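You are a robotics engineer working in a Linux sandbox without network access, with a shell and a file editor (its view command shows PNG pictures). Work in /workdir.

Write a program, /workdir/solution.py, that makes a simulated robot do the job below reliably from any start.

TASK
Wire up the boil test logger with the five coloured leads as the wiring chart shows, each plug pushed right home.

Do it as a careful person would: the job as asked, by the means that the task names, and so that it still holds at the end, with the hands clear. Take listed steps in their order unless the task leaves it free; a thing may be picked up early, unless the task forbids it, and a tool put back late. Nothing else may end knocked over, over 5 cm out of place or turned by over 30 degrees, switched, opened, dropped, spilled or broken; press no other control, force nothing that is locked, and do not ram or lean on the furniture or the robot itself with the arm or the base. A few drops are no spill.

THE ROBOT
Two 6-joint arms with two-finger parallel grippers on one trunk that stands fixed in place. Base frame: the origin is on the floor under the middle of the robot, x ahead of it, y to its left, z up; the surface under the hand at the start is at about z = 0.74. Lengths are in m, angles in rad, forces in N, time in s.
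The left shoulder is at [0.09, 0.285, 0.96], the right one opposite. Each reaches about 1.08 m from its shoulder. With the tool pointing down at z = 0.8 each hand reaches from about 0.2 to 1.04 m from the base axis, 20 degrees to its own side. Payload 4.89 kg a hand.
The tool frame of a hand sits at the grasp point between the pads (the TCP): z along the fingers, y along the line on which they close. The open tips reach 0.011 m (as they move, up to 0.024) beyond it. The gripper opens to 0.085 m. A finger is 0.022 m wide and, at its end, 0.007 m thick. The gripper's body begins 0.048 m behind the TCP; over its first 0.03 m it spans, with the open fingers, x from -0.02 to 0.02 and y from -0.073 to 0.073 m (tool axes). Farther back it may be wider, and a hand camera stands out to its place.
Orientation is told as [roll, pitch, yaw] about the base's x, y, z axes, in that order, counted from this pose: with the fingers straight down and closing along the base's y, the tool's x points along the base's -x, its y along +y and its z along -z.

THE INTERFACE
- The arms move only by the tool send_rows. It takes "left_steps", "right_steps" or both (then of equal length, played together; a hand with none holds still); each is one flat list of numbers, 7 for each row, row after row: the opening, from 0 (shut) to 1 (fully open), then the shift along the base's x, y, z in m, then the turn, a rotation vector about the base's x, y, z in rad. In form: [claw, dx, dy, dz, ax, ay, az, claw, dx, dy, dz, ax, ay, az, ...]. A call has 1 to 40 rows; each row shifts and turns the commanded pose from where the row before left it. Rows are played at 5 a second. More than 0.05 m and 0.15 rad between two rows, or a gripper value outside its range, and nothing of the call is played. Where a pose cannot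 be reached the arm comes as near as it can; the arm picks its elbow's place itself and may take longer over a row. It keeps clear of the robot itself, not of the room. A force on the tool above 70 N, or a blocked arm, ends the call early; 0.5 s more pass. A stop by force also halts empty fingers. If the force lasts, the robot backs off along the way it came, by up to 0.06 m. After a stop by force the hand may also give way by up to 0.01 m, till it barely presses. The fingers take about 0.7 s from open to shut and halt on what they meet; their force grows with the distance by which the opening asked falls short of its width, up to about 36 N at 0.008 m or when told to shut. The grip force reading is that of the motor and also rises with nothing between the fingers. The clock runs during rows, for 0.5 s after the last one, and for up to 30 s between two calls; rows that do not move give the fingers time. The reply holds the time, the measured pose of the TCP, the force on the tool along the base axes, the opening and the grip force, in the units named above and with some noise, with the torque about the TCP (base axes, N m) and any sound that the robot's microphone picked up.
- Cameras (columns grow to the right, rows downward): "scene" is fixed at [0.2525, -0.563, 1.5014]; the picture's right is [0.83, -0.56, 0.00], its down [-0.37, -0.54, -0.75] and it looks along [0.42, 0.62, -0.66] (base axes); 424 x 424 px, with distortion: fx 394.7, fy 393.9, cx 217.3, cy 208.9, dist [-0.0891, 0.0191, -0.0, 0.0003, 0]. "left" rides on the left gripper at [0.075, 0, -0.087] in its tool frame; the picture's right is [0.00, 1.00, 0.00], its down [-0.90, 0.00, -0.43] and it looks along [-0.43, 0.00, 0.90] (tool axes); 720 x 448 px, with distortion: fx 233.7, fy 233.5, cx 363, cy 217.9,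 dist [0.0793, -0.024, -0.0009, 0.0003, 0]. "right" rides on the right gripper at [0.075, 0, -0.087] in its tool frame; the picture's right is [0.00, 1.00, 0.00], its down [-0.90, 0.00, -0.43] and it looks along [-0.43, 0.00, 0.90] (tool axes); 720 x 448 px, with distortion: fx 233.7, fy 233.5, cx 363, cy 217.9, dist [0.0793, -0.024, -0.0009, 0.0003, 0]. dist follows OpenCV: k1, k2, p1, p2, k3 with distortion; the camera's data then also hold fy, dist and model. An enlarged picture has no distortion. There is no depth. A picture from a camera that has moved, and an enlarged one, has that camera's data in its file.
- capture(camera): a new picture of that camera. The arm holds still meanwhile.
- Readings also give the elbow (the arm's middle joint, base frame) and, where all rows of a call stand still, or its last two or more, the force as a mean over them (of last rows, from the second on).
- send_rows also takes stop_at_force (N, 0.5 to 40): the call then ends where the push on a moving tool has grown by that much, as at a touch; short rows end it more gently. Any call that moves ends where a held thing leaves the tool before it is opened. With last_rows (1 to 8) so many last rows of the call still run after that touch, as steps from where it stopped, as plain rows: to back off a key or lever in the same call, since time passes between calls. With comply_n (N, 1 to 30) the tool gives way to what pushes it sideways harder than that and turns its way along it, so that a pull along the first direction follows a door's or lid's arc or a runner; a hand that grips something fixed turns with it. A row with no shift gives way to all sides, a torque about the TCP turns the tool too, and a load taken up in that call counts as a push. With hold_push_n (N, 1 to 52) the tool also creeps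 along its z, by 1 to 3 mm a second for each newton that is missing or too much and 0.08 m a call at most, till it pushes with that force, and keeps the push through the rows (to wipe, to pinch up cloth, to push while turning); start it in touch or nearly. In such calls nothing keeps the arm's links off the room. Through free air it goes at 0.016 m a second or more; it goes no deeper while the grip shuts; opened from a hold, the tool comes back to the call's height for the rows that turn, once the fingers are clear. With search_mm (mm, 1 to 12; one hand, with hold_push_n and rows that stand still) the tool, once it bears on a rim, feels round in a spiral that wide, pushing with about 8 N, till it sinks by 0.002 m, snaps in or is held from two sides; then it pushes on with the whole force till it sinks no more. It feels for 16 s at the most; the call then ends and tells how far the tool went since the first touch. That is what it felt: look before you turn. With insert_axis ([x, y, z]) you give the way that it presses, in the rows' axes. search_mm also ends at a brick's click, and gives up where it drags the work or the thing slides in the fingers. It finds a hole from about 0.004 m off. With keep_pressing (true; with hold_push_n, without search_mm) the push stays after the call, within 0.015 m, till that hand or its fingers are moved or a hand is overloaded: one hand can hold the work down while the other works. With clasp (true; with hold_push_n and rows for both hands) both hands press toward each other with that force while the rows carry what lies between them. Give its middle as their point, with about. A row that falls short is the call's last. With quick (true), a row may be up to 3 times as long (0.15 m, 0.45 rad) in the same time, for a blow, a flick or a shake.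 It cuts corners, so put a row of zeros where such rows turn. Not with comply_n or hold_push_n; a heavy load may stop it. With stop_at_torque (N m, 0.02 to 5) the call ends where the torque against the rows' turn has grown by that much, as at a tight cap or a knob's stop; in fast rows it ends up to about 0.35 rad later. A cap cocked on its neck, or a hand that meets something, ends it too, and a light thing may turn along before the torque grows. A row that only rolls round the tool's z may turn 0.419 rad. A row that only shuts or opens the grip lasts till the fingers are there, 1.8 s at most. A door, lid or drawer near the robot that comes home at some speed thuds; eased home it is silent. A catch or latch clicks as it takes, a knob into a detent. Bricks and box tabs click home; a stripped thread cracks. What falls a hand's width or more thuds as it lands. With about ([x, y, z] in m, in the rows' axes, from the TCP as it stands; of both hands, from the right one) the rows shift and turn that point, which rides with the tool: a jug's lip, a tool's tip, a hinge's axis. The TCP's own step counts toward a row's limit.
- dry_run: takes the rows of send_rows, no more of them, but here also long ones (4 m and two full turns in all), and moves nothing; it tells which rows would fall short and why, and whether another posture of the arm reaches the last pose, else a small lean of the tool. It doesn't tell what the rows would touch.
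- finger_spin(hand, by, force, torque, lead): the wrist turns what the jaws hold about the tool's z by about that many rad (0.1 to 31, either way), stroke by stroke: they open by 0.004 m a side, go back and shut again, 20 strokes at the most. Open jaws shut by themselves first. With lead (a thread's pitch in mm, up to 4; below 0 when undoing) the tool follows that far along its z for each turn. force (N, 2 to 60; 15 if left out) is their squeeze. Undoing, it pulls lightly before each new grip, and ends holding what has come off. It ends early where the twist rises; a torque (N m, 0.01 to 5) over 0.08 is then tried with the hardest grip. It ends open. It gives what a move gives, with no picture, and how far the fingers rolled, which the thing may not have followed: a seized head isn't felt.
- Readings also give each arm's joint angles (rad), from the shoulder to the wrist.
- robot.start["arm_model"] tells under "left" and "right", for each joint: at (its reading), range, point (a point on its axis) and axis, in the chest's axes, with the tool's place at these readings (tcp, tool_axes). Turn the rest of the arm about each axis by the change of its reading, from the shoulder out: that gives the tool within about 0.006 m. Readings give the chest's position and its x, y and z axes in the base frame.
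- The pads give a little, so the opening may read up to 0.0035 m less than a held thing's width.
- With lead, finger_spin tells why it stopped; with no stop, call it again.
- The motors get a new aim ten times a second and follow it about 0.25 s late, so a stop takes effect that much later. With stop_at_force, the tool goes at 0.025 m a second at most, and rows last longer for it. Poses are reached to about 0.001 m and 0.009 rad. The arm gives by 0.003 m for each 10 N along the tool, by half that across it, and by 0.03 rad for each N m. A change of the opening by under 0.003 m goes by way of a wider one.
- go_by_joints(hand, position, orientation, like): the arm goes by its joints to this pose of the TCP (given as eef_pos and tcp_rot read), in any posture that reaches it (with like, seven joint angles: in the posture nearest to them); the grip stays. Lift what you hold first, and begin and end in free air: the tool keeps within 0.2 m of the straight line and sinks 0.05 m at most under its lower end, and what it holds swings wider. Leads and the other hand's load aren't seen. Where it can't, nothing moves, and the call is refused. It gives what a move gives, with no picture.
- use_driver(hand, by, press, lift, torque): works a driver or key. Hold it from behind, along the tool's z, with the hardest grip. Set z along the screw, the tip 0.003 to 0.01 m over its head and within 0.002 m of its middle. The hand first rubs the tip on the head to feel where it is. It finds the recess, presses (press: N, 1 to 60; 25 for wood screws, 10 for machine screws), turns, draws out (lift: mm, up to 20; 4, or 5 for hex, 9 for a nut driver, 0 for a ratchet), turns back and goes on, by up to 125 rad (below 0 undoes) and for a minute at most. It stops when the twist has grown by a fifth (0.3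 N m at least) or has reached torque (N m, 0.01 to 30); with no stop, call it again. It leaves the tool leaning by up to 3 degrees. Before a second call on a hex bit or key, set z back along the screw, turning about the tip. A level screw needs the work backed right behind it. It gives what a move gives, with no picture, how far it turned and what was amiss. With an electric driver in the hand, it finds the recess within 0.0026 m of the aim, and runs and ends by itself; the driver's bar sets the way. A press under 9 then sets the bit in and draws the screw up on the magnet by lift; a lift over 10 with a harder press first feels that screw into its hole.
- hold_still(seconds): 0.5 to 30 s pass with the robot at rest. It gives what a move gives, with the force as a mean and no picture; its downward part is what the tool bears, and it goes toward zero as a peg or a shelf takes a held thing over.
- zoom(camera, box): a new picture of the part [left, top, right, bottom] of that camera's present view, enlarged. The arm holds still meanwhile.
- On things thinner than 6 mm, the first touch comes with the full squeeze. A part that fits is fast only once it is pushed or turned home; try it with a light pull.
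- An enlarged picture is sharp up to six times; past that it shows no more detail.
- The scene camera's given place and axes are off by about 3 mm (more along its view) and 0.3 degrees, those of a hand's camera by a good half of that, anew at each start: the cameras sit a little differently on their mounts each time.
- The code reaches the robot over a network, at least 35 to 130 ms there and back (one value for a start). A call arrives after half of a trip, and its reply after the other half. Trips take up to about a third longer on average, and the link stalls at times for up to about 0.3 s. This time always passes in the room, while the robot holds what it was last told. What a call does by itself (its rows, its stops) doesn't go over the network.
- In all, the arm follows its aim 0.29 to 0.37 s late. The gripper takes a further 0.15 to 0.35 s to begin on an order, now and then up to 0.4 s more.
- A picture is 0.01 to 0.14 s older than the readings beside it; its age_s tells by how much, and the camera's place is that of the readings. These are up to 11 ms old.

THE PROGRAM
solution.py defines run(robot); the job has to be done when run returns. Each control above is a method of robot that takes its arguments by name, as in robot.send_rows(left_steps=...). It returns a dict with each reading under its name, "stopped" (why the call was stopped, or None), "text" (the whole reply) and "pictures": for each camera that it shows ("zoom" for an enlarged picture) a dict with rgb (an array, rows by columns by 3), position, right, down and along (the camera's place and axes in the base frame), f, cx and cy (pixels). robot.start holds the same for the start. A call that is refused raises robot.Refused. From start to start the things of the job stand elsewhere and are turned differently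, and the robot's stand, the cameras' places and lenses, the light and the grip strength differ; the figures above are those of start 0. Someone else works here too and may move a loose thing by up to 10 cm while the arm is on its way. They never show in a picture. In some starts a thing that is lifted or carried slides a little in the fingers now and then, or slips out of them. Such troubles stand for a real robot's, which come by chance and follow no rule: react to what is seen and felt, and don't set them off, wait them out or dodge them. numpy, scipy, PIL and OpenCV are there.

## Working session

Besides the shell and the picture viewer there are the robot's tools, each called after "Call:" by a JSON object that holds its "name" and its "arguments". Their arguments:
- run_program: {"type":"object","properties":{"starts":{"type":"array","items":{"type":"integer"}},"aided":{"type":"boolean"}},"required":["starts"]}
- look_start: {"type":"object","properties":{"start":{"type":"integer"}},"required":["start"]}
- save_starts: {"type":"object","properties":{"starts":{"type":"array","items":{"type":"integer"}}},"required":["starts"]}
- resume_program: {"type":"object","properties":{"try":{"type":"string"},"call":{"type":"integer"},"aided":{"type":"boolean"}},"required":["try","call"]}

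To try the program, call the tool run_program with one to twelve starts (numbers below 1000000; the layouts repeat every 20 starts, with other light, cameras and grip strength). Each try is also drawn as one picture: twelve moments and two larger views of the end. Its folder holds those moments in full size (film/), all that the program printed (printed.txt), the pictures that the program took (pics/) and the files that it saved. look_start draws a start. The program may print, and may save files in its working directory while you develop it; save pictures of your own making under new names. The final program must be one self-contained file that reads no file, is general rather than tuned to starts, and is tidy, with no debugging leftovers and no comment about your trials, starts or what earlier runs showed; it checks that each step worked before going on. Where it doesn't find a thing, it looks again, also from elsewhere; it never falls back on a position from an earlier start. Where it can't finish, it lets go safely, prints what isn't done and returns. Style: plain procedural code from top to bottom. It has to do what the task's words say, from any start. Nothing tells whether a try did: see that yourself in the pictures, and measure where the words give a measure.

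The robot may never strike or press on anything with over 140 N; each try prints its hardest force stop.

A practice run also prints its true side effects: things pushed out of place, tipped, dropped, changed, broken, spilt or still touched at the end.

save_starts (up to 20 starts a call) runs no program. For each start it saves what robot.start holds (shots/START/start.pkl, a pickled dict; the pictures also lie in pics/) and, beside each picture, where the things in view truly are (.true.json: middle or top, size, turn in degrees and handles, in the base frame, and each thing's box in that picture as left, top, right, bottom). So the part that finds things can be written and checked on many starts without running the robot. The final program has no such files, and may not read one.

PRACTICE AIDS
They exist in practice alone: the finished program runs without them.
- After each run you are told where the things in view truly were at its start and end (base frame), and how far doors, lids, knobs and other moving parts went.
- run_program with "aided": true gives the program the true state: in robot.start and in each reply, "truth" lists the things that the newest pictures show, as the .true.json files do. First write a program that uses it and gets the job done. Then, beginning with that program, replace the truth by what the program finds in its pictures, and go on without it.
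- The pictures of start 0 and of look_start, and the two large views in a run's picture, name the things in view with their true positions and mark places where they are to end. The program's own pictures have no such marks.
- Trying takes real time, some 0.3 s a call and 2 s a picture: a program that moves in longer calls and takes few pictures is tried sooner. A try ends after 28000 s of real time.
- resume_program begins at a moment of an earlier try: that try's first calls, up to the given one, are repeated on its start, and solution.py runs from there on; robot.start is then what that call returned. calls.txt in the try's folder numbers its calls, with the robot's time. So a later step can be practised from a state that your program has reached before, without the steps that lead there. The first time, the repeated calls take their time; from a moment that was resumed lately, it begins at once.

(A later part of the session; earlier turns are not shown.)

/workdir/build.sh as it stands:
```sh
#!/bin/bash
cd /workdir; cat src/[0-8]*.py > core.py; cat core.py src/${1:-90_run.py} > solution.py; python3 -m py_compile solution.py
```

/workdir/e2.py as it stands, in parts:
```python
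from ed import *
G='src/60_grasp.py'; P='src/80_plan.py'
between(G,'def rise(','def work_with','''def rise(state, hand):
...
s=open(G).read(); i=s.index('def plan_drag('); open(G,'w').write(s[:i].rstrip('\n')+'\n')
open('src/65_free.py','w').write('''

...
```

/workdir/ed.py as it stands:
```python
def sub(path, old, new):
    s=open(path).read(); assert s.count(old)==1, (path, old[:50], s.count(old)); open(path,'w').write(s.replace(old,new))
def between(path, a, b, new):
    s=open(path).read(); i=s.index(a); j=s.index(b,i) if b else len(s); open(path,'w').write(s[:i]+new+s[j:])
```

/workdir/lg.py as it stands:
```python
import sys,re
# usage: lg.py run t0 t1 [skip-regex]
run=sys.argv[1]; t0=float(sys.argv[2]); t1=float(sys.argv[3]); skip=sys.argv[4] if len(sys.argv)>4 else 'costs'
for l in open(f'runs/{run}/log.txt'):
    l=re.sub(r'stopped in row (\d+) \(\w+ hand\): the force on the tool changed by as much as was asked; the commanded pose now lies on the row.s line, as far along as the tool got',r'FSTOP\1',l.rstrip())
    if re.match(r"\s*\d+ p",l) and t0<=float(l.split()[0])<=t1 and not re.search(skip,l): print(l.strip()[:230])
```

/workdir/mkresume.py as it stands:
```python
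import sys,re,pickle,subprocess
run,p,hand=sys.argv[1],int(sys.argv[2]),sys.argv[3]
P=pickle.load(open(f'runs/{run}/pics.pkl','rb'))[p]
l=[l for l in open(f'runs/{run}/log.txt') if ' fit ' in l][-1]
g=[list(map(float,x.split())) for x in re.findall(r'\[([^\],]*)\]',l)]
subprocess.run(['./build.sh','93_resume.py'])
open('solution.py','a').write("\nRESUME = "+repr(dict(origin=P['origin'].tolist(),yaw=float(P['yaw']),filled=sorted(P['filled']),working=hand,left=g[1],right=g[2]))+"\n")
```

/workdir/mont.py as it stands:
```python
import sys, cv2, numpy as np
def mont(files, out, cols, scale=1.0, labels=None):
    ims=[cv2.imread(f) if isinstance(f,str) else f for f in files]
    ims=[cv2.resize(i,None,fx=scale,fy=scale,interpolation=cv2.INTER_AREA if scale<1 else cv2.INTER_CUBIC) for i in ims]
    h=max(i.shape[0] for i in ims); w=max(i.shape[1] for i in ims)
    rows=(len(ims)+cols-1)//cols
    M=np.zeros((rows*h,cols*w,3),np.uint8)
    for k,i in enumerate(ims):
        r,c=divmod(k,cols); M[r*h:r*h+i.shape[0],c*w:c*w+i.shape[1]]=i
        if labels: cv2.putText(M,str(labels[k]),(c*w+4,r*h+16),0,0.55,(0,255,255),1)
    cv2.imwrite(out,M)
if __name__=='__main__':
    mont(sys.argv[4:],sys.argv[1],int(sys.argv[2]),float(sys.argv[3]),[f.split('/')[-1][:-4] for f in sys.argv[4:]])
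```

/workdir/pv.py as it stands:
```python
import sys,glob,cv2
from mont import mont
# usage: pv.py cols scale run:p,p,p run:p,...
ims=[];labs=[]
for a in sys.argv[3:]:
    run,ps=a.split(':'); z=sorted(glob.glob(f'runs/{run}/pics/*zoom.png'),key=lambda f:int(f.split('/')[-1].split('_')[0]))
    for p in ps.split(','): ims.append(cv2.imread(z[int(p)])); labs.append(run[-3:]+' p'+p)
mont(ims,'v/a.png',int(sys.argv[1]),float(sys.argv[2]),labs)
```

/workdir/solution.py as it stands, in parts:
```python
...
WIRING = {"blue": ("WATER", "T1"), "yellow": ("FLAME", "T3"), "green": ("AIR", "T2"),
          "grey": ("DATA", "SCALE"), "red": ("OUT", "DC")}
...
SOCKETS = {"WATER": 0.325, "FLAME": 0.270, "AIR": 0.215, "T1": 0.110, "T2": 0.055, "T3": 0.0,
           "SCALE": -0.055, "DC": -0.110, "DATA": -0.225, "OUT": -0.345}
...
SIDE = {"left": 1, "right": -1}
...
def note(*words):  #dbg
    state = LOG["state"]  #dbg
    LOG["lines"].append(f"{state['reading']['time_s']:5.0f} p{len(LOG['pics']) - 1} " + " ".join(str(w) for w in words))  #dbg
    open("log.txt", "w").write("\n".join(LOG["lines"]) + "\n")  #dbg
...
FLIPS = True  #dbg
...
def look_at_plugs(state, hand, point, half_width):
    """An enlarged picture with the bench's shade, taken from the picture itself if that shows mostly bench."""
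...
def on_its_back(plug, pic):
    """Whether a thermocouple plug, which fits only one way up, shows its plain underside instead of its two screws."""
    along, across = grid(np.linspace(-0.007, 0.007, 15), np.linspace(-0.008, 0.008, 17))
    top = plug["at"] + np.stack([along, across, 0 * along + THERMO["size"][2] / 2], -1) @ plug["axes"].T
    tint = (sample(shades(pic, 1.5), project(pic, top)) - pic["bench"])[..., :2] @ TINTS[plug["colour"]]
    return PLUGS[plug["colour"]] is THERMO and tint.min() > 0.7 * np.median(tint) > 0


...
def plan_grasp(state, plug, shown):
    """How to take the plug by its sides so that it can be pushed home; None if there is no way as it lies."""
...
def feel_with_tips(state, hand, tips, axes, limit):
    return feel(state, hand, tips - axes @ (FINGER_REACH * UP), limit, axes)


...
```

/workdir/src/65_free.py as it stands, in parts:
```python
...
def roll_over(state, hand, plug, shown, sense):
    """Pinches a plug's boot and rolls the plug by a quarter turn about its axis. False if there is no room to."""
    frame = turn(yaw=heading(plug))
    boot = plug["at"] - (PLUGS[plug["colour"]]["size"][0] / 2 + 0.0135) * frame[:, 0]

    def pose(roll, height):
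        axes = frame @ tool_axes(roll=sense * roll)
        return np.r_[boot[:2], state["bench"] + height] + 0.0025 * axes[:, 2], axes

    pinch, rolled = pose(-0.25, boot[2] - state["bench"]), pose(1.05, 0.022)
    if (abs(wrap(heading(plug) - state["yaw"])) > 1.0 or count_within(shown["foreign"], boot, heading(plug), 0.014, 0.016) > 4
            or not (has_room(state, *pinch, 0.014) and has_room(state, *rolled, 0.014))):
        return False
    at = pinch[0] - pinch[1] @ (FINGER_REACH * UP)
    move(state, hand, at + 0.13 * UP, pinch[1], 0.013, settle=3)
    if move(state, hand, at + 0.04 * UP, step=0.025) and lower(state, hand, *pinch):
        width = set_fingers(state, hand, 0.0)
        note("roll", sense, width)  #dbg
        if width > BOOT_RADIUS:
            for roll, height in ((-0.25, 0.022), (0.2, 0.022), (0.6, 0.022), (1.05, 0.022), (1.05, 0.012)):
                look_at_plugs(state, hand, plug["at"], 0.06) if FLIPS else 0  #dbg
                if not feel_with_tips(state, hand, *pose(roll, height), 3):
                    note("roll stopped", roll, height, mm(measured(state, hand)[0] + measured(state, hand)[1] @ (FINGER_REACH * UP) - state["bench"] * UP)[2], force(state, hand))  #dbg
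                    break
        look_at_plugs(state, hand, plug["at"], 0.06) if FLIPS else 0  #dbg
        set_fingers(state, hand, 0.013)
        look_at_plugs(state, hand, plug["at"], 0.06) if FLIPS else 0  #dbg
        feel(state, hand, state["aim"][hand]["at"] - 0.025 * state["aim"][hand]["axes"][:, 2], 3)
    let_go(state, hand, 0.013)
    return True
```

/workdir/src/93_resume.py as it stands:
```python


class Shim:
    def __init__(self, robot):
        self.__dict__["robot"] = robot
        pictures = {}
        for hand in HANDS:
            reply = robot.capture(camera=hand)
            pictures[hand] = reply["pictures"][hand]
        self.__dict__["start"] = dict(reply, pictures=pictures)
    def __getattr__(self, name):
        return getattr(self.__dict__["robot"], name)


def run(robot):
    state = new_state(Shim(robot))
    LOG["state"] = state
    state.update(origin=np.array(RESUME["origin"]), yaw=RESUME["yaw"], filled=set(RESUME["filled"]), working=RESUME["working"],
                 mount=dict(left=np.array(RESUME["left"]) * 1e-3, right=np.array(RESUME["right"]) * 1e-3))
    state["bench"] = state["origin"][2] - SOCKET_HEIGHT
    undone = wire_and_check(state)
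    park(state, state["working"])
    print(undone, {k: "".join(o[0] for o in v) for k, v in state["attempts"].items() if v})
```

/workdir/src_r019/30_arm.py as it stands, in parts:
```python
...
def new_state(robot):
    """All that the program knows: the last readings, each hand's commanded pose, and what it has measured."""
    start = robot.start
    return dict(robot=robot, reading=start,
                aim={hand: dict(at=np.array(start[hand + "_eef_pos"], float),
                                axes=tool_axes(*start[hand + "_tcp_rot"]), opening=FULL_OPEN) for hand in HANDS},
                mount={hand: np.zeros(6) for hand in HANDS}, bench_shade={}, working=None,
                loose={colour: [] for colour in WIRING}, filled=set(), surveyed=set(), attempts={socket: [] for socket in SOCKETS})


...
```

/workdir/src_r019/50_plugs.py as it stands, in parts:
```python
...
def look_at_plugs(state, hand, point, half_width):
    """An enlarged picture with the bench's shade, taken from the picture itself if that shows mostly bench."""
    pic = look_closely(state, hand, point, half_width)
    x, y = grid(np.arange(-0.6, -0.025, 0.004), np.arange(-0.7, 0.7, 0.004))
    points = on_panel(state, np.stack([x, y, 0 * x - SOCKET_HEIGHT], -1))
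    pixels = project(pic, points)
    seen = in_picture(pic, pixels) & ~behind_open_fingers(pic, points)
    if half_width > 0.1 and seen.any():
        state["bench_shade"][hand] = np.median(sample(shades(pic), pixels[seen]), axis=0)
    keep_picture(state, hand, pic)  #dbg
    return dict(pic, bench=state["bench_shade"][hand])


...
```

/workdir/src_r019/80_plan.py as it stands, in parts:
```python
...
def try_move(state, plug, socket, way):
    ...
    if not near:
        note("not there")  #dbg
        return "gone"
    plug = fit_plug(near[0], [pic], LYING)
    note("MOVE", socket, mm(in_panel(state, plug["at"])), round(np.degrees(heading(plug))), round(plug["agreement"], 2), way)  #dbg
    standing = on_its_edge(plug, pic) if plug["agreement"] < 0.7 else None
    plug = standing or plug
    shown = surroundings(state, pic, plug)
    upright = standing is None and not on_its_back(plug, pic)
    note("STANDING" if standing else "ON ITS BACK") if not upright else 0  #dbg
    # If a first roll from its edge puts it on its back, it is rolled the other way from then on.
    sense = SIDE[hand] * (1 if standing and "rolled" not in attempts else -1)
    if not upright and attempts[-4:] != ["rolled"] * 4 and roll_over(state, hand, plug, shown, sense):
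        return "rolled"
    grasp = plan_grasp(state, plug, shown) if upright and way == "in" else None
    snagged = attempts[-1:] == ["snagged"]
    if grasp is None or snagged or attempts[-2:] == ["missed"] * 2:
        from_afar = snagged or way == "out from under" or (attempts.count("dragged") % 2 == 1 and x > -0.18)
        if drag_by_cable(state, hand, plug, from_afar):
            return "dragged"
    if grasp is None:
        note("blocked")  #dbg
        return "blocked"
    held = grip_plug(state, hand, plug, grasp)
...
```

Call:
{"name": "resume_program", "arguments": {"try": "016_start171", "call": 296}}

```text
start 171: the program crashed; ended at 549 s after 2 calls; force stops 0; side effects: none; picture: runs/021_start171/film.png
truly, at the start (base frame, m): green lead middle [0.495, 0.231, 0.743]; green plug middle [0.58, 0.321, 0.746], turned -58.0 degrees; green plug middle [0.612, 0.27, 0.746], turned -58.0 degrees; blue lead middle [0.577, 0.253, 0.747]; blue plug middle [0.7, 0.246, 0.746], turned -112.0 degrees; blue plug middle [0.678, 0.191, 0.746], turned -112.0 degrees; yellow lead middle [0.55, 0.081, 0.743]; yellow plug middle [0.665, 0.124, 0.746], turned -83.0 degrees; yellow plug middle [0.672, 0.065, 0.746], turned -83.0 degrees; grey lead middle [0.611, -0.025, 0.742]; grey plug middle [0.728, -0.056, 0.745], turned -119.0 degrees; grey plug middle [0.699, -0.108, 0.745], turned -119.0 degrees; red lead middle [0.579, -0.25, 0.743]; red plug middle [0.682, -0.186, 0.746], turned -72.0 degrees; red plug middle [0.7, -0.243, 0.746], turned -72.0 degrees
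truly, at the end (base frame, m): green lead middle [0.611, 0.146, 0.754]; green plug middle [0.581, 0.321, 0.746], turned -18.0 degrees; green plug middle [0.778, 0.085, 0.78], turned -90.0 degrees; blue lead middle [0.656, 0.123, 0.766]; blue plug middle [0.723, 0.211, 0.752], turned -67.0 degrees; blue plug middle [0.778, 0.14, 0.78], turned -90.0 degrees; yellow lead middle [0.628, 0.022, 0.752]; yellow plug middle [0.668, 0.128, 0.746], turned -63.0 degrees; yellow plug middle [0.778, 0.03, 0.78], turned -90.0 degrees; grey lead middle [0.667, -0.108, 0.759]; grey plug middle [0.776, -0.025, 0.78], turned -90.0 degrees; grey plug middle [0.777, -0.195, 0.78], turned -90.0 degrees; red lead middle [0.676, -0.198, 0.76]; red plug middle [0.777, -0.08, 0.779], turned -90.0 degrees; red plug middle [0.777, -0.315, 0.78], turned -90.0 degrees
Traceback (most recent call last):
  File "solution.py", line 1364, in run
    state = new_state(Shim(robot))
  File "solution.py", line 178, in new_state
    aim={hand: dict(at=np.array(start[hand + "_eef_pos"], float),
                                ~~~~~^^^^^^^^^^^^^^^^^^^
KeyError: 'left_eef_pos'
```

```bash
cd /workdir && sed -i 's/dict(reply, pictures=pictures)/dict(robot.hold_still(seconds=0.5), pictures=pictures)/' src/93_resume.py && python3 mkresume.py 016_start171 63 left
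```

```text
(no output)
```

Call:
{"name": "resume_program", "arguments": {"try": "016_start171", "call": 296}}

```text
start 171: the program crashed; ended at 550 s after 3 calls; force stops 0; side effects: none; picture: runs/022_start171/film.png
truly, at the start (base frame, m): green lead middle [0.495, 0.231, 0.743]; green plug middle [0.58, 0.321, 0.746], turned -58.0 degrees; green plug middle [0.612, 0.27, 0.746], turned -58.0 degrees; blue lead middle [0.577, 0.253, 0.747]; blue plug middle [0.7, 0.246, 0.746], turned -112.0 degrees; blue plug middle [0.678, 0.191, 0.746], turned -112.0 degrees; yellow lead middle [0.55, 0.081, 0.743]; yellow plug middle [0.665, 0.124, 0.746], turned -83.0 degrees; yellow plug middle [0.672, 0.065, 0.746], turned -83.0 degrees; grey lead middle [0.611, -0.025, 0.742]; grey plug middle [0.728, -0.056, 0.745], turned -119.0 degrees; grey plug middle [0.699, -0.108, 0.745], turned -119.0 degrees; red lead middle [0.579, -0.25, 0.743]; red plug middle [0.682, -0.186, 0.746], turned -72.0 degrees; red plug middle [0.7, -0.243, 0.746], turned -72.0 degrees
truly, at the end (base frame, m): green lead middle [0.611, 0.146, 0.754]; green plug middle [0.581, 0.321, 0.746], turned -18.0 degrees; green plug middle [0.778, 0.085, 0.78], turned -90.0 degrees; blue lead middle [0.656, 0.123, 0.766]; blue plug middle [0.723, 0.211, 0.752], turned -67.0 degrees; blue plug middle [0.778, 0.14, 0.78], turned -90.0 degrees; yellow lead middle [0.628, 0.022, 0.752]; yellow plug middle [0.668, 0.128, 0.746], turned -63.0 degrees; yellow plug middle [0.778, 0.03, 0.78], turned -90.0 degrees; grey lead middle [0.667, -0.108, 0.759]; grey plug middle [0.776, -0.025, 0.78], turned -90.0 degrees; grey plug middle [0.777, -0.195, 0.78], turned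 -90.0 degrees; red lead middle [0.676, -0.198, 0.76]; red plug middle [0.777, -0.08, 0.779], turned -90.0 degrees; red plug middle [0.777, -0.315, 0.78], turned -90.0 degrees
Traceback (most recent call last):
  File "solution.py", line 1369, in run
    undone = wire_and_check(state)
             ^^^^^^^^^^^^^^
NameError: name 'wire_and_check' is not defined
```

```bash
cd /workdir && sed -i "s#subprocess.run(\['./build.sh','93_resume.py'\])#subprocess.run(['./build.sh']); open('solution.py','a').write(open('src/93_resume.py').read())#" mkresume.py && python3 mkresume.py 016_start171 63 left && python3 -c "
import runpy; g=runpy.run_path('solution.py'); print('wire_and_check' in g, g['RESUME']['working'])"
```

```text
True left
```

Call:
{"name": "resume_program", "arguments": {"try": "016_start171", "call": 296}}

```text
start 171: the program crashed; ended at 821 s after 150 calls; force stops 0; side effects: none; picture: runs/023_start171/film.png
truly, at the start (base frame, m): green lead middle [0.495, 0.231, 0.743]; green plug middle [0.58, 0.321, 0.746], turned -58.0 degrees; green plug middle [0.612, 0.27, 0.746], turned -58.0 degrees; blue lead middle [0.577, 0.253, 0.747]; blue plug middle [0.7, 0.246, 0.746], turned -112.0 degrees; blue plug middle [0.678, 0.191, 0.746], turned -112.0 degrees; yellow lead middle [0.55, 0.081, 0.743]; yellow plug middle [0.665, 0.124, 0.746], turned -83.0 degrees; yellow plug middle [0.672, 0.065, 0.746], turned -83.0 degrees; grey lead middle [0.611, -0.025, 0.742]; grey plug middle [0.728, -0.056, 0.745], turned -119.0 degrees; grey plug middle [0.699, -0.108, 0.745], turned -119.0 degrees; red lead middle [0.579, -0.25, 0.743]; red plug middle [0.682, -0.186, 0.746], turned -72.0 degrees; red plug middle [0.7,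 -0.243, 0.746], turned -72.0 degrees
truly, at the end (base frame, m): green lead middle [0.665, 0.164, 0.76]; green plug middle [0.778, 0.245, 0.78], turned -90.0 degrees; green plug middle [0.778, 0.085, 0.78], turned -90.0 degrees; blue lead middle [0.674, 0.248, 0.764]; blue plug middle [0.778, 0.355, 0.78], turned -90.0 degrees; blue plug middle [0.778, 0.14, 0.78], turned -90.0 degrees; yellow lead middle [0.682, 0.165, 0.762]; yellow plug middle [0.778, 0.3, 0.78], turned -90.0 degrees; yellow plug middle [0.778, 0.03, 0.78], turned -90.0 degrees; grey lead middle [0.667, -0.108, 0.759]; grey plug middle [0.776, -0.025, 0.78], turned -90.0 degrees; grey plug middle [0.777, -0.195, 0.78], turned -90.0 degrees; red lead middle [0.676, -0.198, 0.76]; red plug middle [0.777, -0.08, 0.779], turned -90.0 degrees; red plug middle [0.777, -0.315, 0.78], turned -90.0 degrees; tin of split pins middle [0.995, -0.35, 0.766], turned -104.0 degrees
Traceback (most recent call last):
  File "solution.py", line 1430, in run
    undone = wire_and_check(state)
  File "solution.py", line 1371, in wire_and_check
    amiss = {socket: plug for hand in HANDS for socket, plug in inspect(state, hand).items()}
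                                                                ~~~~~~~^^^^^^^^^^^^^
  File "solution.py", line 1338, in inspect
    pic = look_down(state, hand, (x, SOCKETS[socket] + aside, 0.24), 0.0, (0.0, SOCKETS[socket]), 0.05)
  File "solution.py", line 680, in look_down
    return look_at_plugs(state, hand, on_panel(state, [*target, -SOCKET_HEIGHT]), half_width)
  File "solution.py", line 469, in look_at_plugs
    return dict(pic, bench=state["bench_shade"][hand])
                           ~~~~~~~~~~~~~~~~~~~~^^^^^^
KeyError: 'right'
```

```bash
cd /workdir && python3 lg.py 023_start171 0 9000 'costs|holes|trimmed|enter|push|in hand|down' | cut -c1-200 | head -40; python3 pv.py 4 0.55 023_start171:2,3,4,5,6,7,8,9,10,11,12,13
```

```text
558 p1 survey left [('blu', -66, 177, 52, 1.01), ('yel', -125, 97, 30, 0.92), ('gre', -210, 289, 75, 0.96)]
558 p1 survey right []
564 p2 MOVE WATER [-70.1, 183.2, -33.5] 49 0.43 in
564 p2 STANDING
568 p3 drag near 0 0.0 [-0.0, 0.0, 0.0] [-50.0, -22.8, 0.0] -0.86 [0, 0]
582 p4 cable offset 85 6.5
589 p4 pinched 0.0
616 p6 survey left [('blu', -78, 191, 30, 0.97), ('yel', -124, 99, 30, 0.96), ('gre', -210, 289, 75, 0.95)]
622 p7 MOVE WATER [-78.5, 192.2, -33.4] 29 0.72 in
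622 p7 grasp 0.25 0.002  None
628 p8 hover 0 [-0.3, -0.4, 0.1] -0.013 1.0
638 p8 width 0.0247 [ 0.2  0.4 -0.3]
638 p9 gripped [-0.3, -0.6, -0.0] 1.0 free [0.5, -0.0, -0.4] 0.002 1.0
665 p11 gap WATER 0.1 skew 0.6 1.0
679 p13 survey left [('yel', -124, 97, 30, 0.96), ('gre', -210, 289, 75, 0.96)]
684 p14 MOVE FLAME [-124.2, 96.9, -33.4] 27 0.68 in
684 p14 grasp 0.25 0.002  None
691 p15 hover 0 [-0.4, 0.3, 0.1] 0.003 1.0
699 p15 width 0.0252 [-0.3  0.4  0. ]
699 p16 gripped [-0.3, -0.9, -0.1] 0.99 free [0.2, -0.0, -0.2] 0.014 0.98
729 p19 gap FLAME -0.4 skew 0.6 1.0
742 p21 survey left [('gre', -205, 277, 90, 1.0)]
746 p22 MOVE AIR [-205.9, 276.7, -33.4] 93 0.94 in
746 p22 grasp 0.25 0.002  None
754 p23 hover 0 [-0.1, 0.7, -0.1] 0.005 1.0
764 p23 width 0.0249 [-0.4  0.9  0.1]
764 p24 gripped [-0.0, 0.3, -0.1] 1.0 free [0.8, -0.0, -0.7] 0.001 0.99
793 p27 gap AIR -1.0 skew 0.4 1.0
800 p27 survey left []
802 p28 gap WATER -0.2 skew 0.1 1.0
804 p29 gap FLAME -0.3 skew 0.5 1.0
806 p30 gap AIR -0.3 skew 0.4 1.0
808 p31 gap T1 -0.4 skew -0.0 1.0
810 p32 gap T2 -0.4 skew -0.1 1.0
812 p33 gap T3 -0.5 skew 0.1 1.0
```

View /workdir/v/a.png

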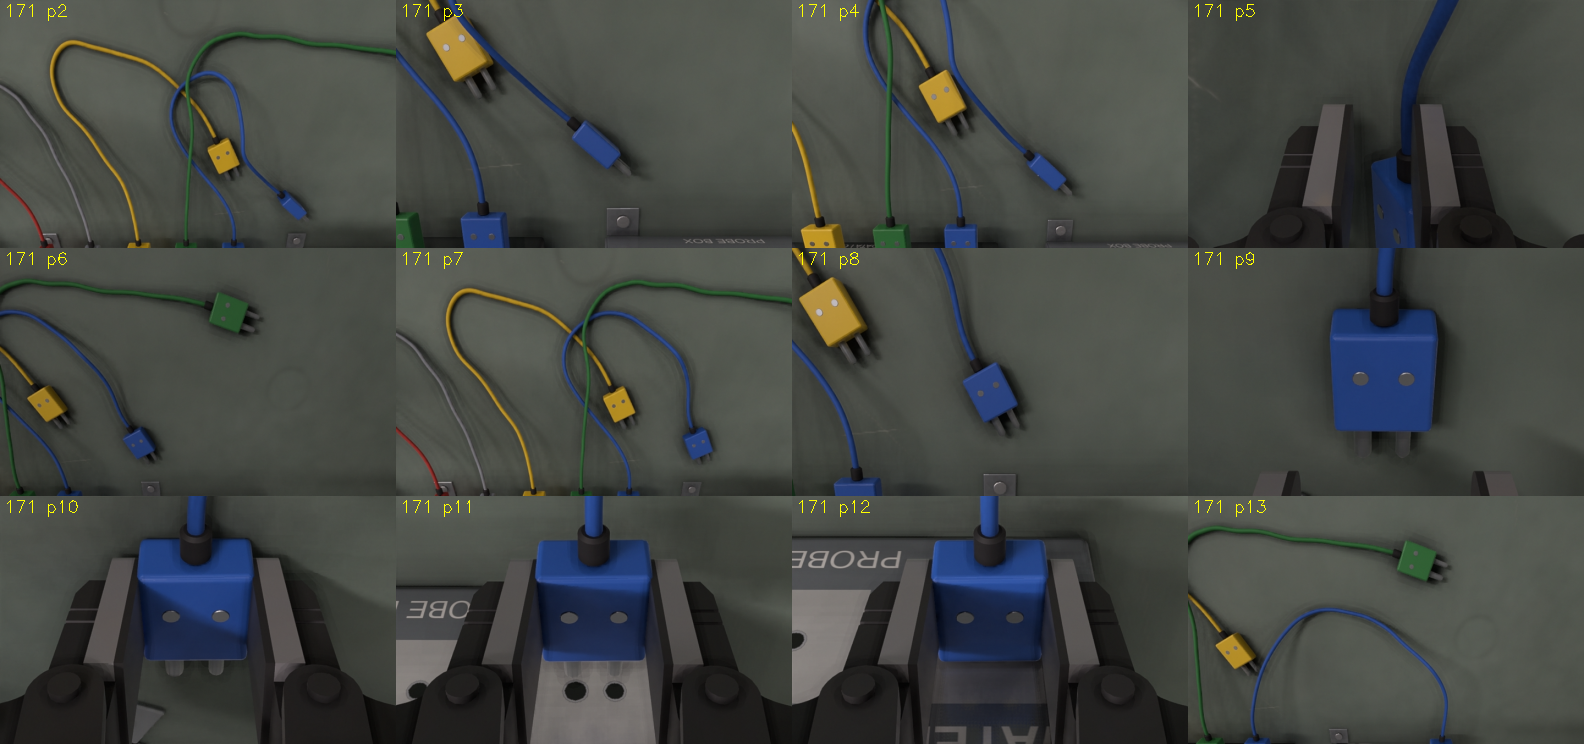

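```bash
cd /workdir && python3 - <<'E'
from ed import *
sub('src/50_plugs.py','''    if half_width > 0.1 and seen.any():''','''    if (half_width > 0.1 or hand not in state["bench_shade"]) and seen.any():''')
E
python3 mkresume.py 017_start196 205 left
```

```text
(no output)
```

Call:
{"name": "resume_program", "arguments": {"try": "017_start196", "call": 963}}

```text
start 196: the program ran to its end; ended at 2620 s after 588 calls; force stops 0; side effects: none; picture: runs/024_start196/film.png
truly, at the start (base frame, m): green lead middle [0.585, 0.238, 0.743]; green plug middle [0.667, 0.331, 0.746], turned -55.0 degrees; green plug middle [0.701, 0.282, 0.746], turned -55.0 degrees; blue lead middle [0.525, 0.126, 0.743]; blue plug middle [0.631, 0.19, 0.746], turned -73.0 degrees; blue plug middle [0.649, 0.132, 0.746], turned -73.0 degrees; yellow lead middle [0.608, 0.053, 0.743]; yellow plug middle [0.731, 0.056, 0.746], turned -102.0 degrees; yellow plug middle [0.718, -0.002, 0.746], turned -102.0 degrees; grey lead middle [0.583, -0.106, 0.742]; grey plug middle [0.697, -0.065, 0.745], turned -84.0 degrees; grey plug middle [0.703, -0.124, 0.745], turned -84.0 degrees; red lead middle [0.562, -0.294, 0.743]; red plug middle [0.669, -0.237, 0.746], turned -77.0 degrees; red plug middle [0.683, -0.296, 0.746], turned -77.0 degrees
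truly, at the end (base frame, m): green lead middle [0.633, 0.265, 0.758]; green plug middle [0.778, 0.245, 0.78], turned -90.0 degrees; green plug middle [0.661, 0.322, 0.754], turned 85.0 degrees; blue lead middle [0.672, 0.246, 0.761]; blue plug middle [0.778, 0.355, 0.78], turned -90.0 degrees; blue plug middle [0.778, 0.14, 0.78], turned -90.0 degrees; yellow lead middle [0.681, 0.163, 0.761]; yellow plug middle [0.778, 0.299, 0.78], turned -88.0 degrees; yellow plug middle [0.777, 0.031, 0.78], turned -93.0 degrees; grey lead middle [0.667, -0.114, 0.759]; grey plug middle [0.777, -0.025, 0.78], turned -90.0 degrees; grey plug middle [0.776, -0.195, 0.78], turned -90.0 degrees; red lead middle [0.676, -0.197, 0.761]; red plug middle [0.777, -0.08, 0.78], turned -90.0 degrees; red plug middle [0.777, -0.315, 0.78], turned -90.0 degrees
['T2'] {'WATER': 'h', 'T1': 'h', 'T2': 'rrrrdrrrrmmdmrrr', 'SCALE': 'h'}
```

```bash
cd /workdir && python3 lg.py 024_start196 0 9000 'costs|holes|trimmed|enter|push|in hand|down|survey|gap' | cut -c1-170 | head -90
```

```text
1700 p4 MOVE SCALE [-47.1, -55.8, -35.0] 29 0.74 in
1700 p4 grasp 0.25 0.002  None
1706 p5 hover 0 [-0.4, 0.4, 0.0] 0.003 1.0
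1715 p5 width 0.0168 [ 0.1 -0.3  0.4]
1715 p6 gripped [0.0, 0.2, -0.0] 0.65 free [0.4, -0.1, -0.4] 0.014 0.65
1765 p12 MOVE T1 [-64.6, 119.1, -33.4] 3 0.83 in
1765 p12 grasp 0.25 0.002  None
1770 p13 hover 0 [-0.8, -0.0, 0.1] 0.031 1.0
1781 p13 width 0.0252 [ 0.4  0.  -0.5]
1781 p14 gripped [-0.4, 0.4, -0.0] 0.94 free [-0.4, -0.0, 0.4] 0.025 0.97
1817 p19 MOVE WATER [-155.9, 274.4, -33.4] 30 0.71 in
1817 p19 grasp 0.15 0.002 crowded [6.0, -9.0, 0.0]
1822 p20 hover 0 [0.0, 0.3, 0.1] 0.003 0.94
1833 p21 hover 1 [1.4, -1.0, 0.3] 0.078 0.99
1840 p21 width 0.0251 [0.  0.2 1.9]
1840 p22 gripped [-0.1, -0.0, 0.0] 0.98 free [-0.2, 0.0, 0.2] -0.032 0.99
1884 p27 MOVE T2 [-91.8, 334.7, -33.4] -33 0.77 in
1884 p27 ON ITS BACK
1897 p27 roll -1 0.0069
1901 p30 roll stopped 0.6 0.022 20.1 [ 0.6 -1.2  0.5]
1909 p32 CLINGS [-0.4  1.7 -1.8] [-111.0, 353.5, 58.2]
1918 p32 off [0.0, -0.4, -0.3] [ 0.     0.015 -0.019] [0.662 0.291 0.96 ]
1926 p35 MOVE T2 [-91.5, 337.4, -33.5] -30 0.63 in
1926 p35 ON ITS BACK
1939 p35 roll -1 0.0066
1944 p38 roll stopped 0.6 0.022 19.8 [ 0.2 -0.3 -0.5]
1951 p40 CLINGS [-0.4 -2.4  1.4] [-112.4, 354.0, 47.9]
1966 p43 MOVE T2 [-90.3, 342.9, -33.4] -25 0.75 in
1966 p43 ON ITS BACK
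1980 p43 roll -1 0.0067
1984 p46 roll stopped 0.6 0.022 16.1 [-0.9  0.7  0.2]
1991 p48 CLINGS [-0.5 -0.1  0.4] [-116.1, 359.1, 31.7]
2007 p51 MOVE T2 [-91.6, 348.2, -33.4] -22 0.78 in
2007 p51 ON ITS BACK
2020 p51 roll -1 0.0066
2024 p54 roll stopped 0.6 0.022 17.9 [-0.2 -1.6  0.9]
2046 p58 off [0.0, -0.7, 0.7] [-0.009  0.016 -0.01 ] [0.756 0.374 0.896]
2047 p59 MOVE T2 [-84.7, 343.7, -33.5] -18 0.6 in
2047 p59 ON ITS BACK
2050 p60 drag near 0 0.0 [0.0, 0.0, 0.0] [-54.8, 5.2, 0.0] 0.19 [0, 0]
2064 p61 cable offset 77 3.5
2070 p61 pinched 0.0067
2099 p64 MOVE T2 [-137.0, 358.7, -33.5] 0 0.63 in
2099 p64 ON ITS BACK
2111 p64 roll -1 0.0067
2115 p67 roll stopped 0.6 0.022 19.8 [ 1.3  0.4 -0.9]
2135 p72 MOVE T2 [-138.4, 366.6, -33.4] 7 0.94 in
2135 p72 ON ITS BACK
2148 p72 roll -1 0.0068
2153 p75 roll stopped 0.6 0.022 22.4 [-0.2  0.2 -0.4]
2172 p80 MOVE T2 [-138.0, 355.1, -33.4] 7 0.92 in
2172 p80 ON ITS BACK
2185 p80 roll -1 0.0068
2190 p83 roll stopped 0.6 0.022 20.9 [ 0.9 -0.2 -0.2]
2210 p88 MOVE T2 [-130.5, 360.3, -33.5] 12 0.61 in
2210 p88 ON ITS BACK
2223 p88 roll -1 0.0068
2229 p91 roll stopped 0.6 0.022 21.9 [-0.3 -0.7  0. ]
2248 p96 MOVE T2 [-127.1, 334.4, -33.5] 11 0.44 in
2248 p96 grasp 0.15 0.002 crowded [0.0, 0.0, 0.0]
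2253 p97 hover 0 [6.4, 0.8, 0.0] -0.04 0.33
2267 p100 MOVE T2 [-127.0, 334.3, -33.5] 11 0.43 in
2267 p100 grasp 0.15 0.002 crowded [0.0, 0.0, 0.0]
2272 p101 hover 0 [7.4, 0.9, 0.0] -0.048 0.29
2286 p104 MOVE T2 [-127.1, 334.4, -33.5] 11 0.43 in
2286 p104 grasp 0.15 0.002 crowded [0.0, 0.0, 0.0]
2289 p105 drag afar 54 0.0 [0.0, -0.0, 0.0] [20.0, -51.2, 0.0] -0.0 [0, 0]
2304 p106 cable offset 78 -8.5
2313 p106 pinched 0.0
2343 p109 MOVE T2 [-127.1, 315.6, -33.5] 23 0.44 in
2343 p109 grasp 0.15 0.002 crowded [0.0, 0.0, 0.0]
2349 p110 hover 0 [8.5, -0.4, 0.0] -0.014 0.39
2352 p110 blocked above [0.8, -0.1, -10.5]
2366 p113 MOVE T2 [-130.9, 325.1, -33.5] 22 0.43 in
2366 p113 STANDING
2377 p113 roll -1 0.0068
2382 p116 roll stopped 0.6 0.022 20.7 [ 0.   0.3 -0.6]
2403 p121 MOVE T2 [-128.1, 317.3, -33.5] 11 0.43 in
2403 p121 STANDING
2415 p121 roll -1 0.007
2420 p124 roll stopped 0.6 0.022 21.3 [-0.9 -0.1 -0.4]
2440 p129 MOVE T2 [-126.8, 300.6, -33.5] 6 0.44 in
2440 p129 STANDING
2454 p129 roll -1 0.0065
2459 p132 roll stopped 0.6 0.022 19.8 [ 0.2  0.6 -0.2]
2503 p145 AMISS ['T2']
2540 p156 AMISS ['T2']
2578 p167 AMISS ['T2']
2616 p178 AMISS ['T2']
```

```bash
cd /workdir && python3 pv.py 4 0.55 024_start196:27,28,29,30,31,32,64,65,66,67,68,69,88,93,96,113
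```

```text
(no output)
```

View /workdir/v/a.png

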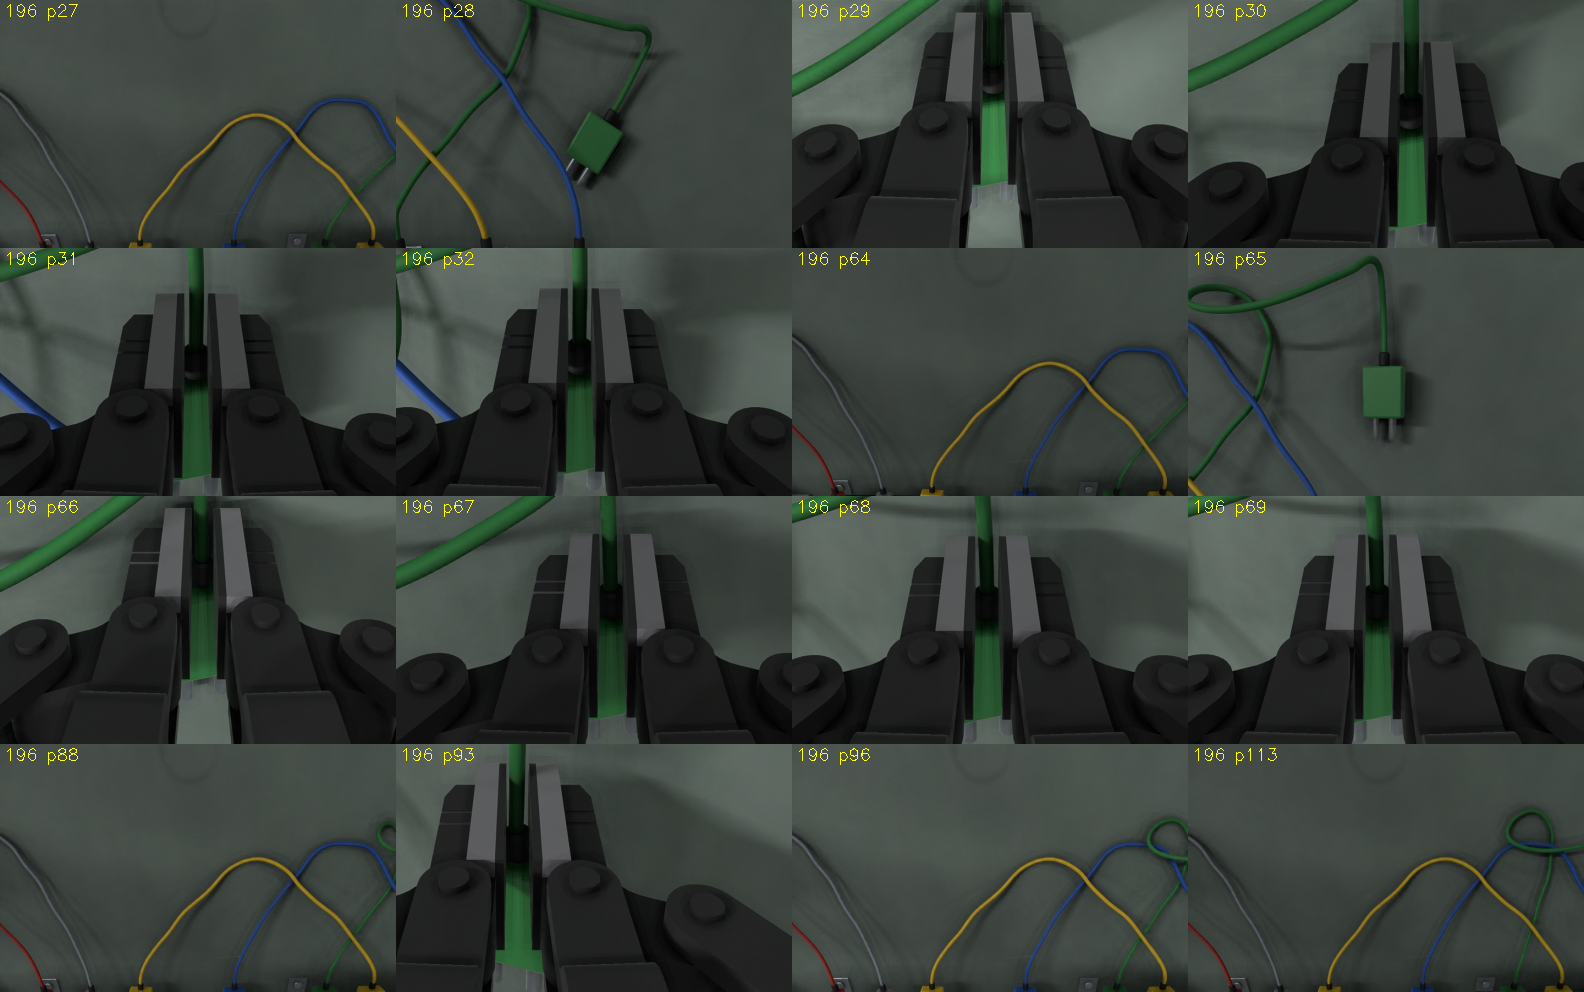

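```bash
cd /workdir && python3 - <<'E'
from ed import *
sub('src/65_free.py','''            for roll, height in ((-0.25, 0.022), (0.2, 0.022), (0.6, 0.022), (1.05, 0.022), (1.05, 0.012)):
                look_at_plugs(state, hand, plug["at"], 0.06) if FLIPS else 0  #dbg
                if not feel_with_tips(state, hand, *pose(roll, height), 3):
''','''            for roll, height, limit in ((-0.25, 0.022, 5), (0.2, 0.022, 10), (0.65, 0.022, 10), (1.1, 0.022, 10), (1.1, 0.013, 3)):
                if not feel_with_tips(state, hand, *pose(roll, height), limit):
''')
sub('src/65_free.py','''pose(1.05, 0.022)
''','''pose(1.1, 0.022)
''')
sub('src/80_plan.py','''    upright = standing is None and not on_its_back(plug, pic)
    note("STANDING" if standing else "ON ITS BACK") if not upright else 0  #dbg
    # If a first roll from its edge puts it on its back, it is rolled the other way from then on.
    sense = SIDE[hand] * (1 if standing and "rolled" not in attempts else -1)
    if not upright and attempts[-4:] != ["rolled"] * 4 and roll_over(state, hand, plug, shown, sense):
        return "rolled"
    grasp = plan_grasp(state, plug, shown) if upright and way == "in" else None
''','''    lies_on = "edge" if standing else "back" if on_its_back(plug, pic) else "belly"
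    note("LIES ON", lies_on) if lies_on != "belly" else 0  #dbg
    if lies_on != "belly" and attempts[-4:] != ["rolled"] * 4:
        # Only a roll that took it from its back to its edge is carried on the same way.
        lay_on, sense = state["last_roll"].get(socket, (None, -SIDE[hand]))
        state["last_roll"][socket] = lies_on, sense if (lay_on, lies_on) == ("back", "edge") else -sense
        if roll_over(state, hand, plug, shown, state["last_roll"][socket][1]):
            return "rolled"
    grasp = plan_grasp(state, plug, shown) if lies_on == "belly" and way == "in" else None
''')
sub('src/30_arm.py','''loose={colour: [] for colour in WIRING}, filled=set(), surveyed=set(), attempts={socket: [] for socket in SOCKETS})''','''loose={colour: [] for colour in WIRING}, filled=set(), surveyed=set(),
                attempts={socket: [] for socket in SOCKETS}, last_roll={})''')
E
awk '$2>1878 && $2<1886' runs/024_start196/calls.txt | head; python3 mkresume.py 017_start196 205 left;  python3 - <<'E'
import re
s=open('/workdir/solution.py').read()
s=s.replace("'filled': ['AIR', 'DATA', 'DC', 'FLAME', 'OUT', 'T3']","'filled': ['AIR', 'DATA', 'DC', 'FLAME', 'OUT', 'T3']")
print(s[-400:])
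E
```

```text
1077 1880.0 s send_rows
1078 1880.1 s zoom
1079 1883.7 s send_rows
1080 1883.8 s zoom
 park(state, state["working"])
    print(undone, {k: "".join(o[0] for o in v) for k, v in state["attempts"].items() if v})

RESUME = {'origin': [0.7906108428370614, 0.03065084414722791, 0.7805230577750909], 'yaw': 0.00021255157943029932, 'filled': ['AIR', 'DATA', 'DC', 'FLAME', 'OUT', 'T3'], 'working': 'left', 'left': [-0.5, 1.5, -2.1, -0.2, 1.4, -0.3], 'right': [1.7, 2.4, -2.7, 2.9, -1.5, -0.9]}
```

Call:
{"name": "resume_program", "arguments": {"try": "017_start196", "call": 963}}

```text
start 196: the program ran to its end; ended at 2509 s after 485 calls; force stops 0; side effects: none; picture: runs/025_start196/film.png
truly, at the start (base frame, m): green lead middle [0.585, 0.238, 0.743]; green plug middle [0.667, 0.331, 0.746], turned -55.0 degrees; green plug middle [0.701, 0.282, 0.746], turned -55.0 degrees; blue lead middle [0.525, 0.126, 0.743]; blue plug middle [0.631, 0.19, 0.746], turned -73.0 degrees; blue plug middle [0.649, 0.132, 0.746], turned -73.0 degrees; yellow lead middle [0.608, 0.053, 0.743]; yellow plug middle [0.731, 0.056, 0.746], turned -102.0 degrees; yellow plug middle [0.718, -0.002, 0.746], turned -102.0 degrees; grey lead middle [0.583, -0.106, 0.742]; grey plug middle [0.697, -0.065, 0.745], turned -84.0 degrees; grey plug middle [0.703, -0.124, 0.745], turned -84.0 degrees; red lead middle [0.562, -0.294, 0.743]; red plug middle [0.669, -0.237, 0.746], turned -77.0 degrees; red plug middle [0.683, -0.296, 0.746], turned -77.0 degrees
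truly, at the end (base frame, m): green lead middle [0.637, 0.303, 0.76]; green plug middle [0.778, 0.245, 0.78], turned -90.0 degrees; green plug middle [0.656, 0.381, 0.754], turned 91.0 degrees; blue lead middle [0.672, 0.247, 0.76]; blue plug middle [0.778, 0.355, 0.78], turned -90.0 degrees; blue plug middle [0.778, 0.14, 0.78], turned -90.0 degrees; yellow lead middle [0.681, 0.163, 0.761]; yellow plug middle [0.778, 0.299, 0.78], turned -88.0 degrees; yellow plug middle [0.777, 0.031, 0.78], turned -93.0 degrees; grey lead middle [0.667, -0.114, 0.76]; grey plug middle [0.776, -0.025, 0.781], turned -90.0 degrees; grey plug middle [0.776, -0.195, 0.78], turned -90.0 degrees; red lead middle [0.676, -0.197, 0.761]; red plug middle [0.777, -0.08, 0.78], turned -90.0 degrees; red plug middle [0.777, -0.315, 0.78], turned -90.0 degrees
['T2'] {'WATER': 'h', 'T1': 'h', 'T2': 'rrrmrrmmrmrmmdrr', 'SCALE': 'h'}
```

```bash
cd /workdir && python3 lg.py 025_start196 1870 9000 'costs|holes|trimmed|enter|push|in hand|down|survey|gap' | cut -c1-170 | head -70
```

```text
1885 p27 MOVE T2 [-92.0, 334.8, -33.4] -33 0.67 in
1885 p27 LIES ON back
1896 p27 roll 1 0.0063
1903 p27 roll stopped 1.1 0.013 18.2 [-0.3  1.   2.1]
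1926 p32 MOVE T2 [-89.2, 332.9, -33.5] -20 0.42 in
1926 p32 LIES ON edge
1938 p32 roll 1 0.0067
1945 p32 roll stopped 1.1 0.013 18.4 [0.  0.2 1.5]
1968 p37 MOVE T2 [-85.1, 357.7, -33.5] -5 0.44 in
1968 p37 LIES ON edge
1981 p37 roll -1 0.0071
1985 p37 roll stopped 0.65 0.022 20.7 [-1.   0.7  0.5]
1992 p39 CLINGS [ 0.5 -2.2  1.7] [-116.9, 356.5, 28.8]
2008 p42 MOVE T2 [-72.6, 353.5, -33.5] -5 0.44 in
2008 p42 grasp 0.25 0.002  None
2013 p43 hover 0 [9.6, -1.0, 0.0] 0.011 0.43
2023 p43 width 0.0135 [-0.7 -0.4 -0.6]
2040 p46 MOVE T2 [-72.9, 359.0, -33.5] -5 0.44 in
2040 p46 LIES ON edge
2059 p49 MOVE T2 [-73.0, 358.6, -33.5] -5 0.44 in
2059 p49 LIES ON edge
2072 p49 roll -1 0.0065
2076 p49 roll stopped 0.65 0.022 22.3 [1.2 0.1 0.4]
2097 p54 MOVE T2 [-79.1, 337.4, -33.5] -11 0.43 in
2097 p54 grasp 0.15 0.002 crowded [0.0, 0.0, 0.0]
2103 p55 hover 0 [5.6, -0.2, 0.0] -0.014 0.47
2105 p55 blocked above [0.9, -0.5, -10.4]
2120 p58 MOVE T2 [-79.1, 337.3, -33.5] -11 0.43 in
2120 p58 grasp 0.15 0.002 crowded [0.0, 0.0, 0.0]
2125 p59 hover 0 [6.0, -0.0, 0.0] -0.018 0.46
2128 p59 blocked above [1.8, 0.0, -10.6]
2142 p62 MOVE T2 [-78.9, 337.4, -33.5] -11 0.43 in
2142 p62 LIES ON edge
2159 p65 MOVE T2 [-78.9, 337.3, -33.5] -12 0.43 in
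2159 p65 grasp 0.15 0.002 crowded [0.0, 0.0, 0.0]
2164 p66 hover 0 [5.6, -0.3, 0.0] -0.008 0.48
2167 p66 blocked above [0.5, -0.3, -10.5]
2181 p69 MOVE T2 [-78.9, 337.4, -33.5] -11 0.43 in
2181 p69 LIES ON edge
2193 p69 roll -1 0.0068
2197 p69 roll stopped 0.65 0.022 20.3 [ 0.5 -0.3  0.3]
2205 p71 CLINGS [-1.6 -0.7  1. ] [-109.1, 351.3, 36.8]
2220 p74 MOVE T2 [-84.7, 332.8, -33.5] -18 0.4 in
2220 p74 grasp 0.15 0.002 crowded [0.0, 0.0, 0.0]
2225 p75 hover 0 [2.5, -0.4, 0.0] 0.001 0.43
2228 p75 blocked above [0.4, -0.4, -10.2]
2242 p78 MOVE T2 [-81.6, 342.7, -33.5] -18 0.43 in
2242 p78 grasp 0.15 0.002 crowded [0.0, 0.0, 0.0]
2248 p79 hover 0 [5.6, -0.7, 0.0] 0.004 0.41
2250 p79 blocked above [-0.1, -0.8, -10.4]
2265 p82 MOVE T2 [-81.5, 342.4, -33.5] -18 0.43 in
2265 p82 grasp 0.15 0.002 crowded [0.0, 0.0, 0.0]
2268 p83 drag near 18 0.0 [0.0, 0.0, 0.0] [-54.8, 4.8, 0.0] 0.18 [0, 0]
2280 p84 cable offset 142 -0.5
2287 p84 pinched 0.002
2316 p87 MOVE T2 [-133.4, 357.6, -33.5] -1 0.43 in
2316 p87 LIES ON edge
2331 p90 MOVE T2 [-133.6, 357.7, -33.5] -1 0.43 in
2331 p90 LIES ON edge
2344 p90 roll -1 0.0068
2348 p90 roll stopped 0.65 0.022 20.0 [ 0.   0.4 -0.4]
2392 p103 AMISS ['T2']
2429 p114 AMISS ['T2']
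2467 p125 AMISS ['T2']
2504 p136 AMISS ['T2']
```

```bash
cd /workdir && grep TEXT runs/025_start196/log.txt | cut -c1-330 | head -5; python3 pv.py 4 0.55 025_start196:28,29,30,33,34,35,38,39,40,43,44,55
```

```text
(no output)
```

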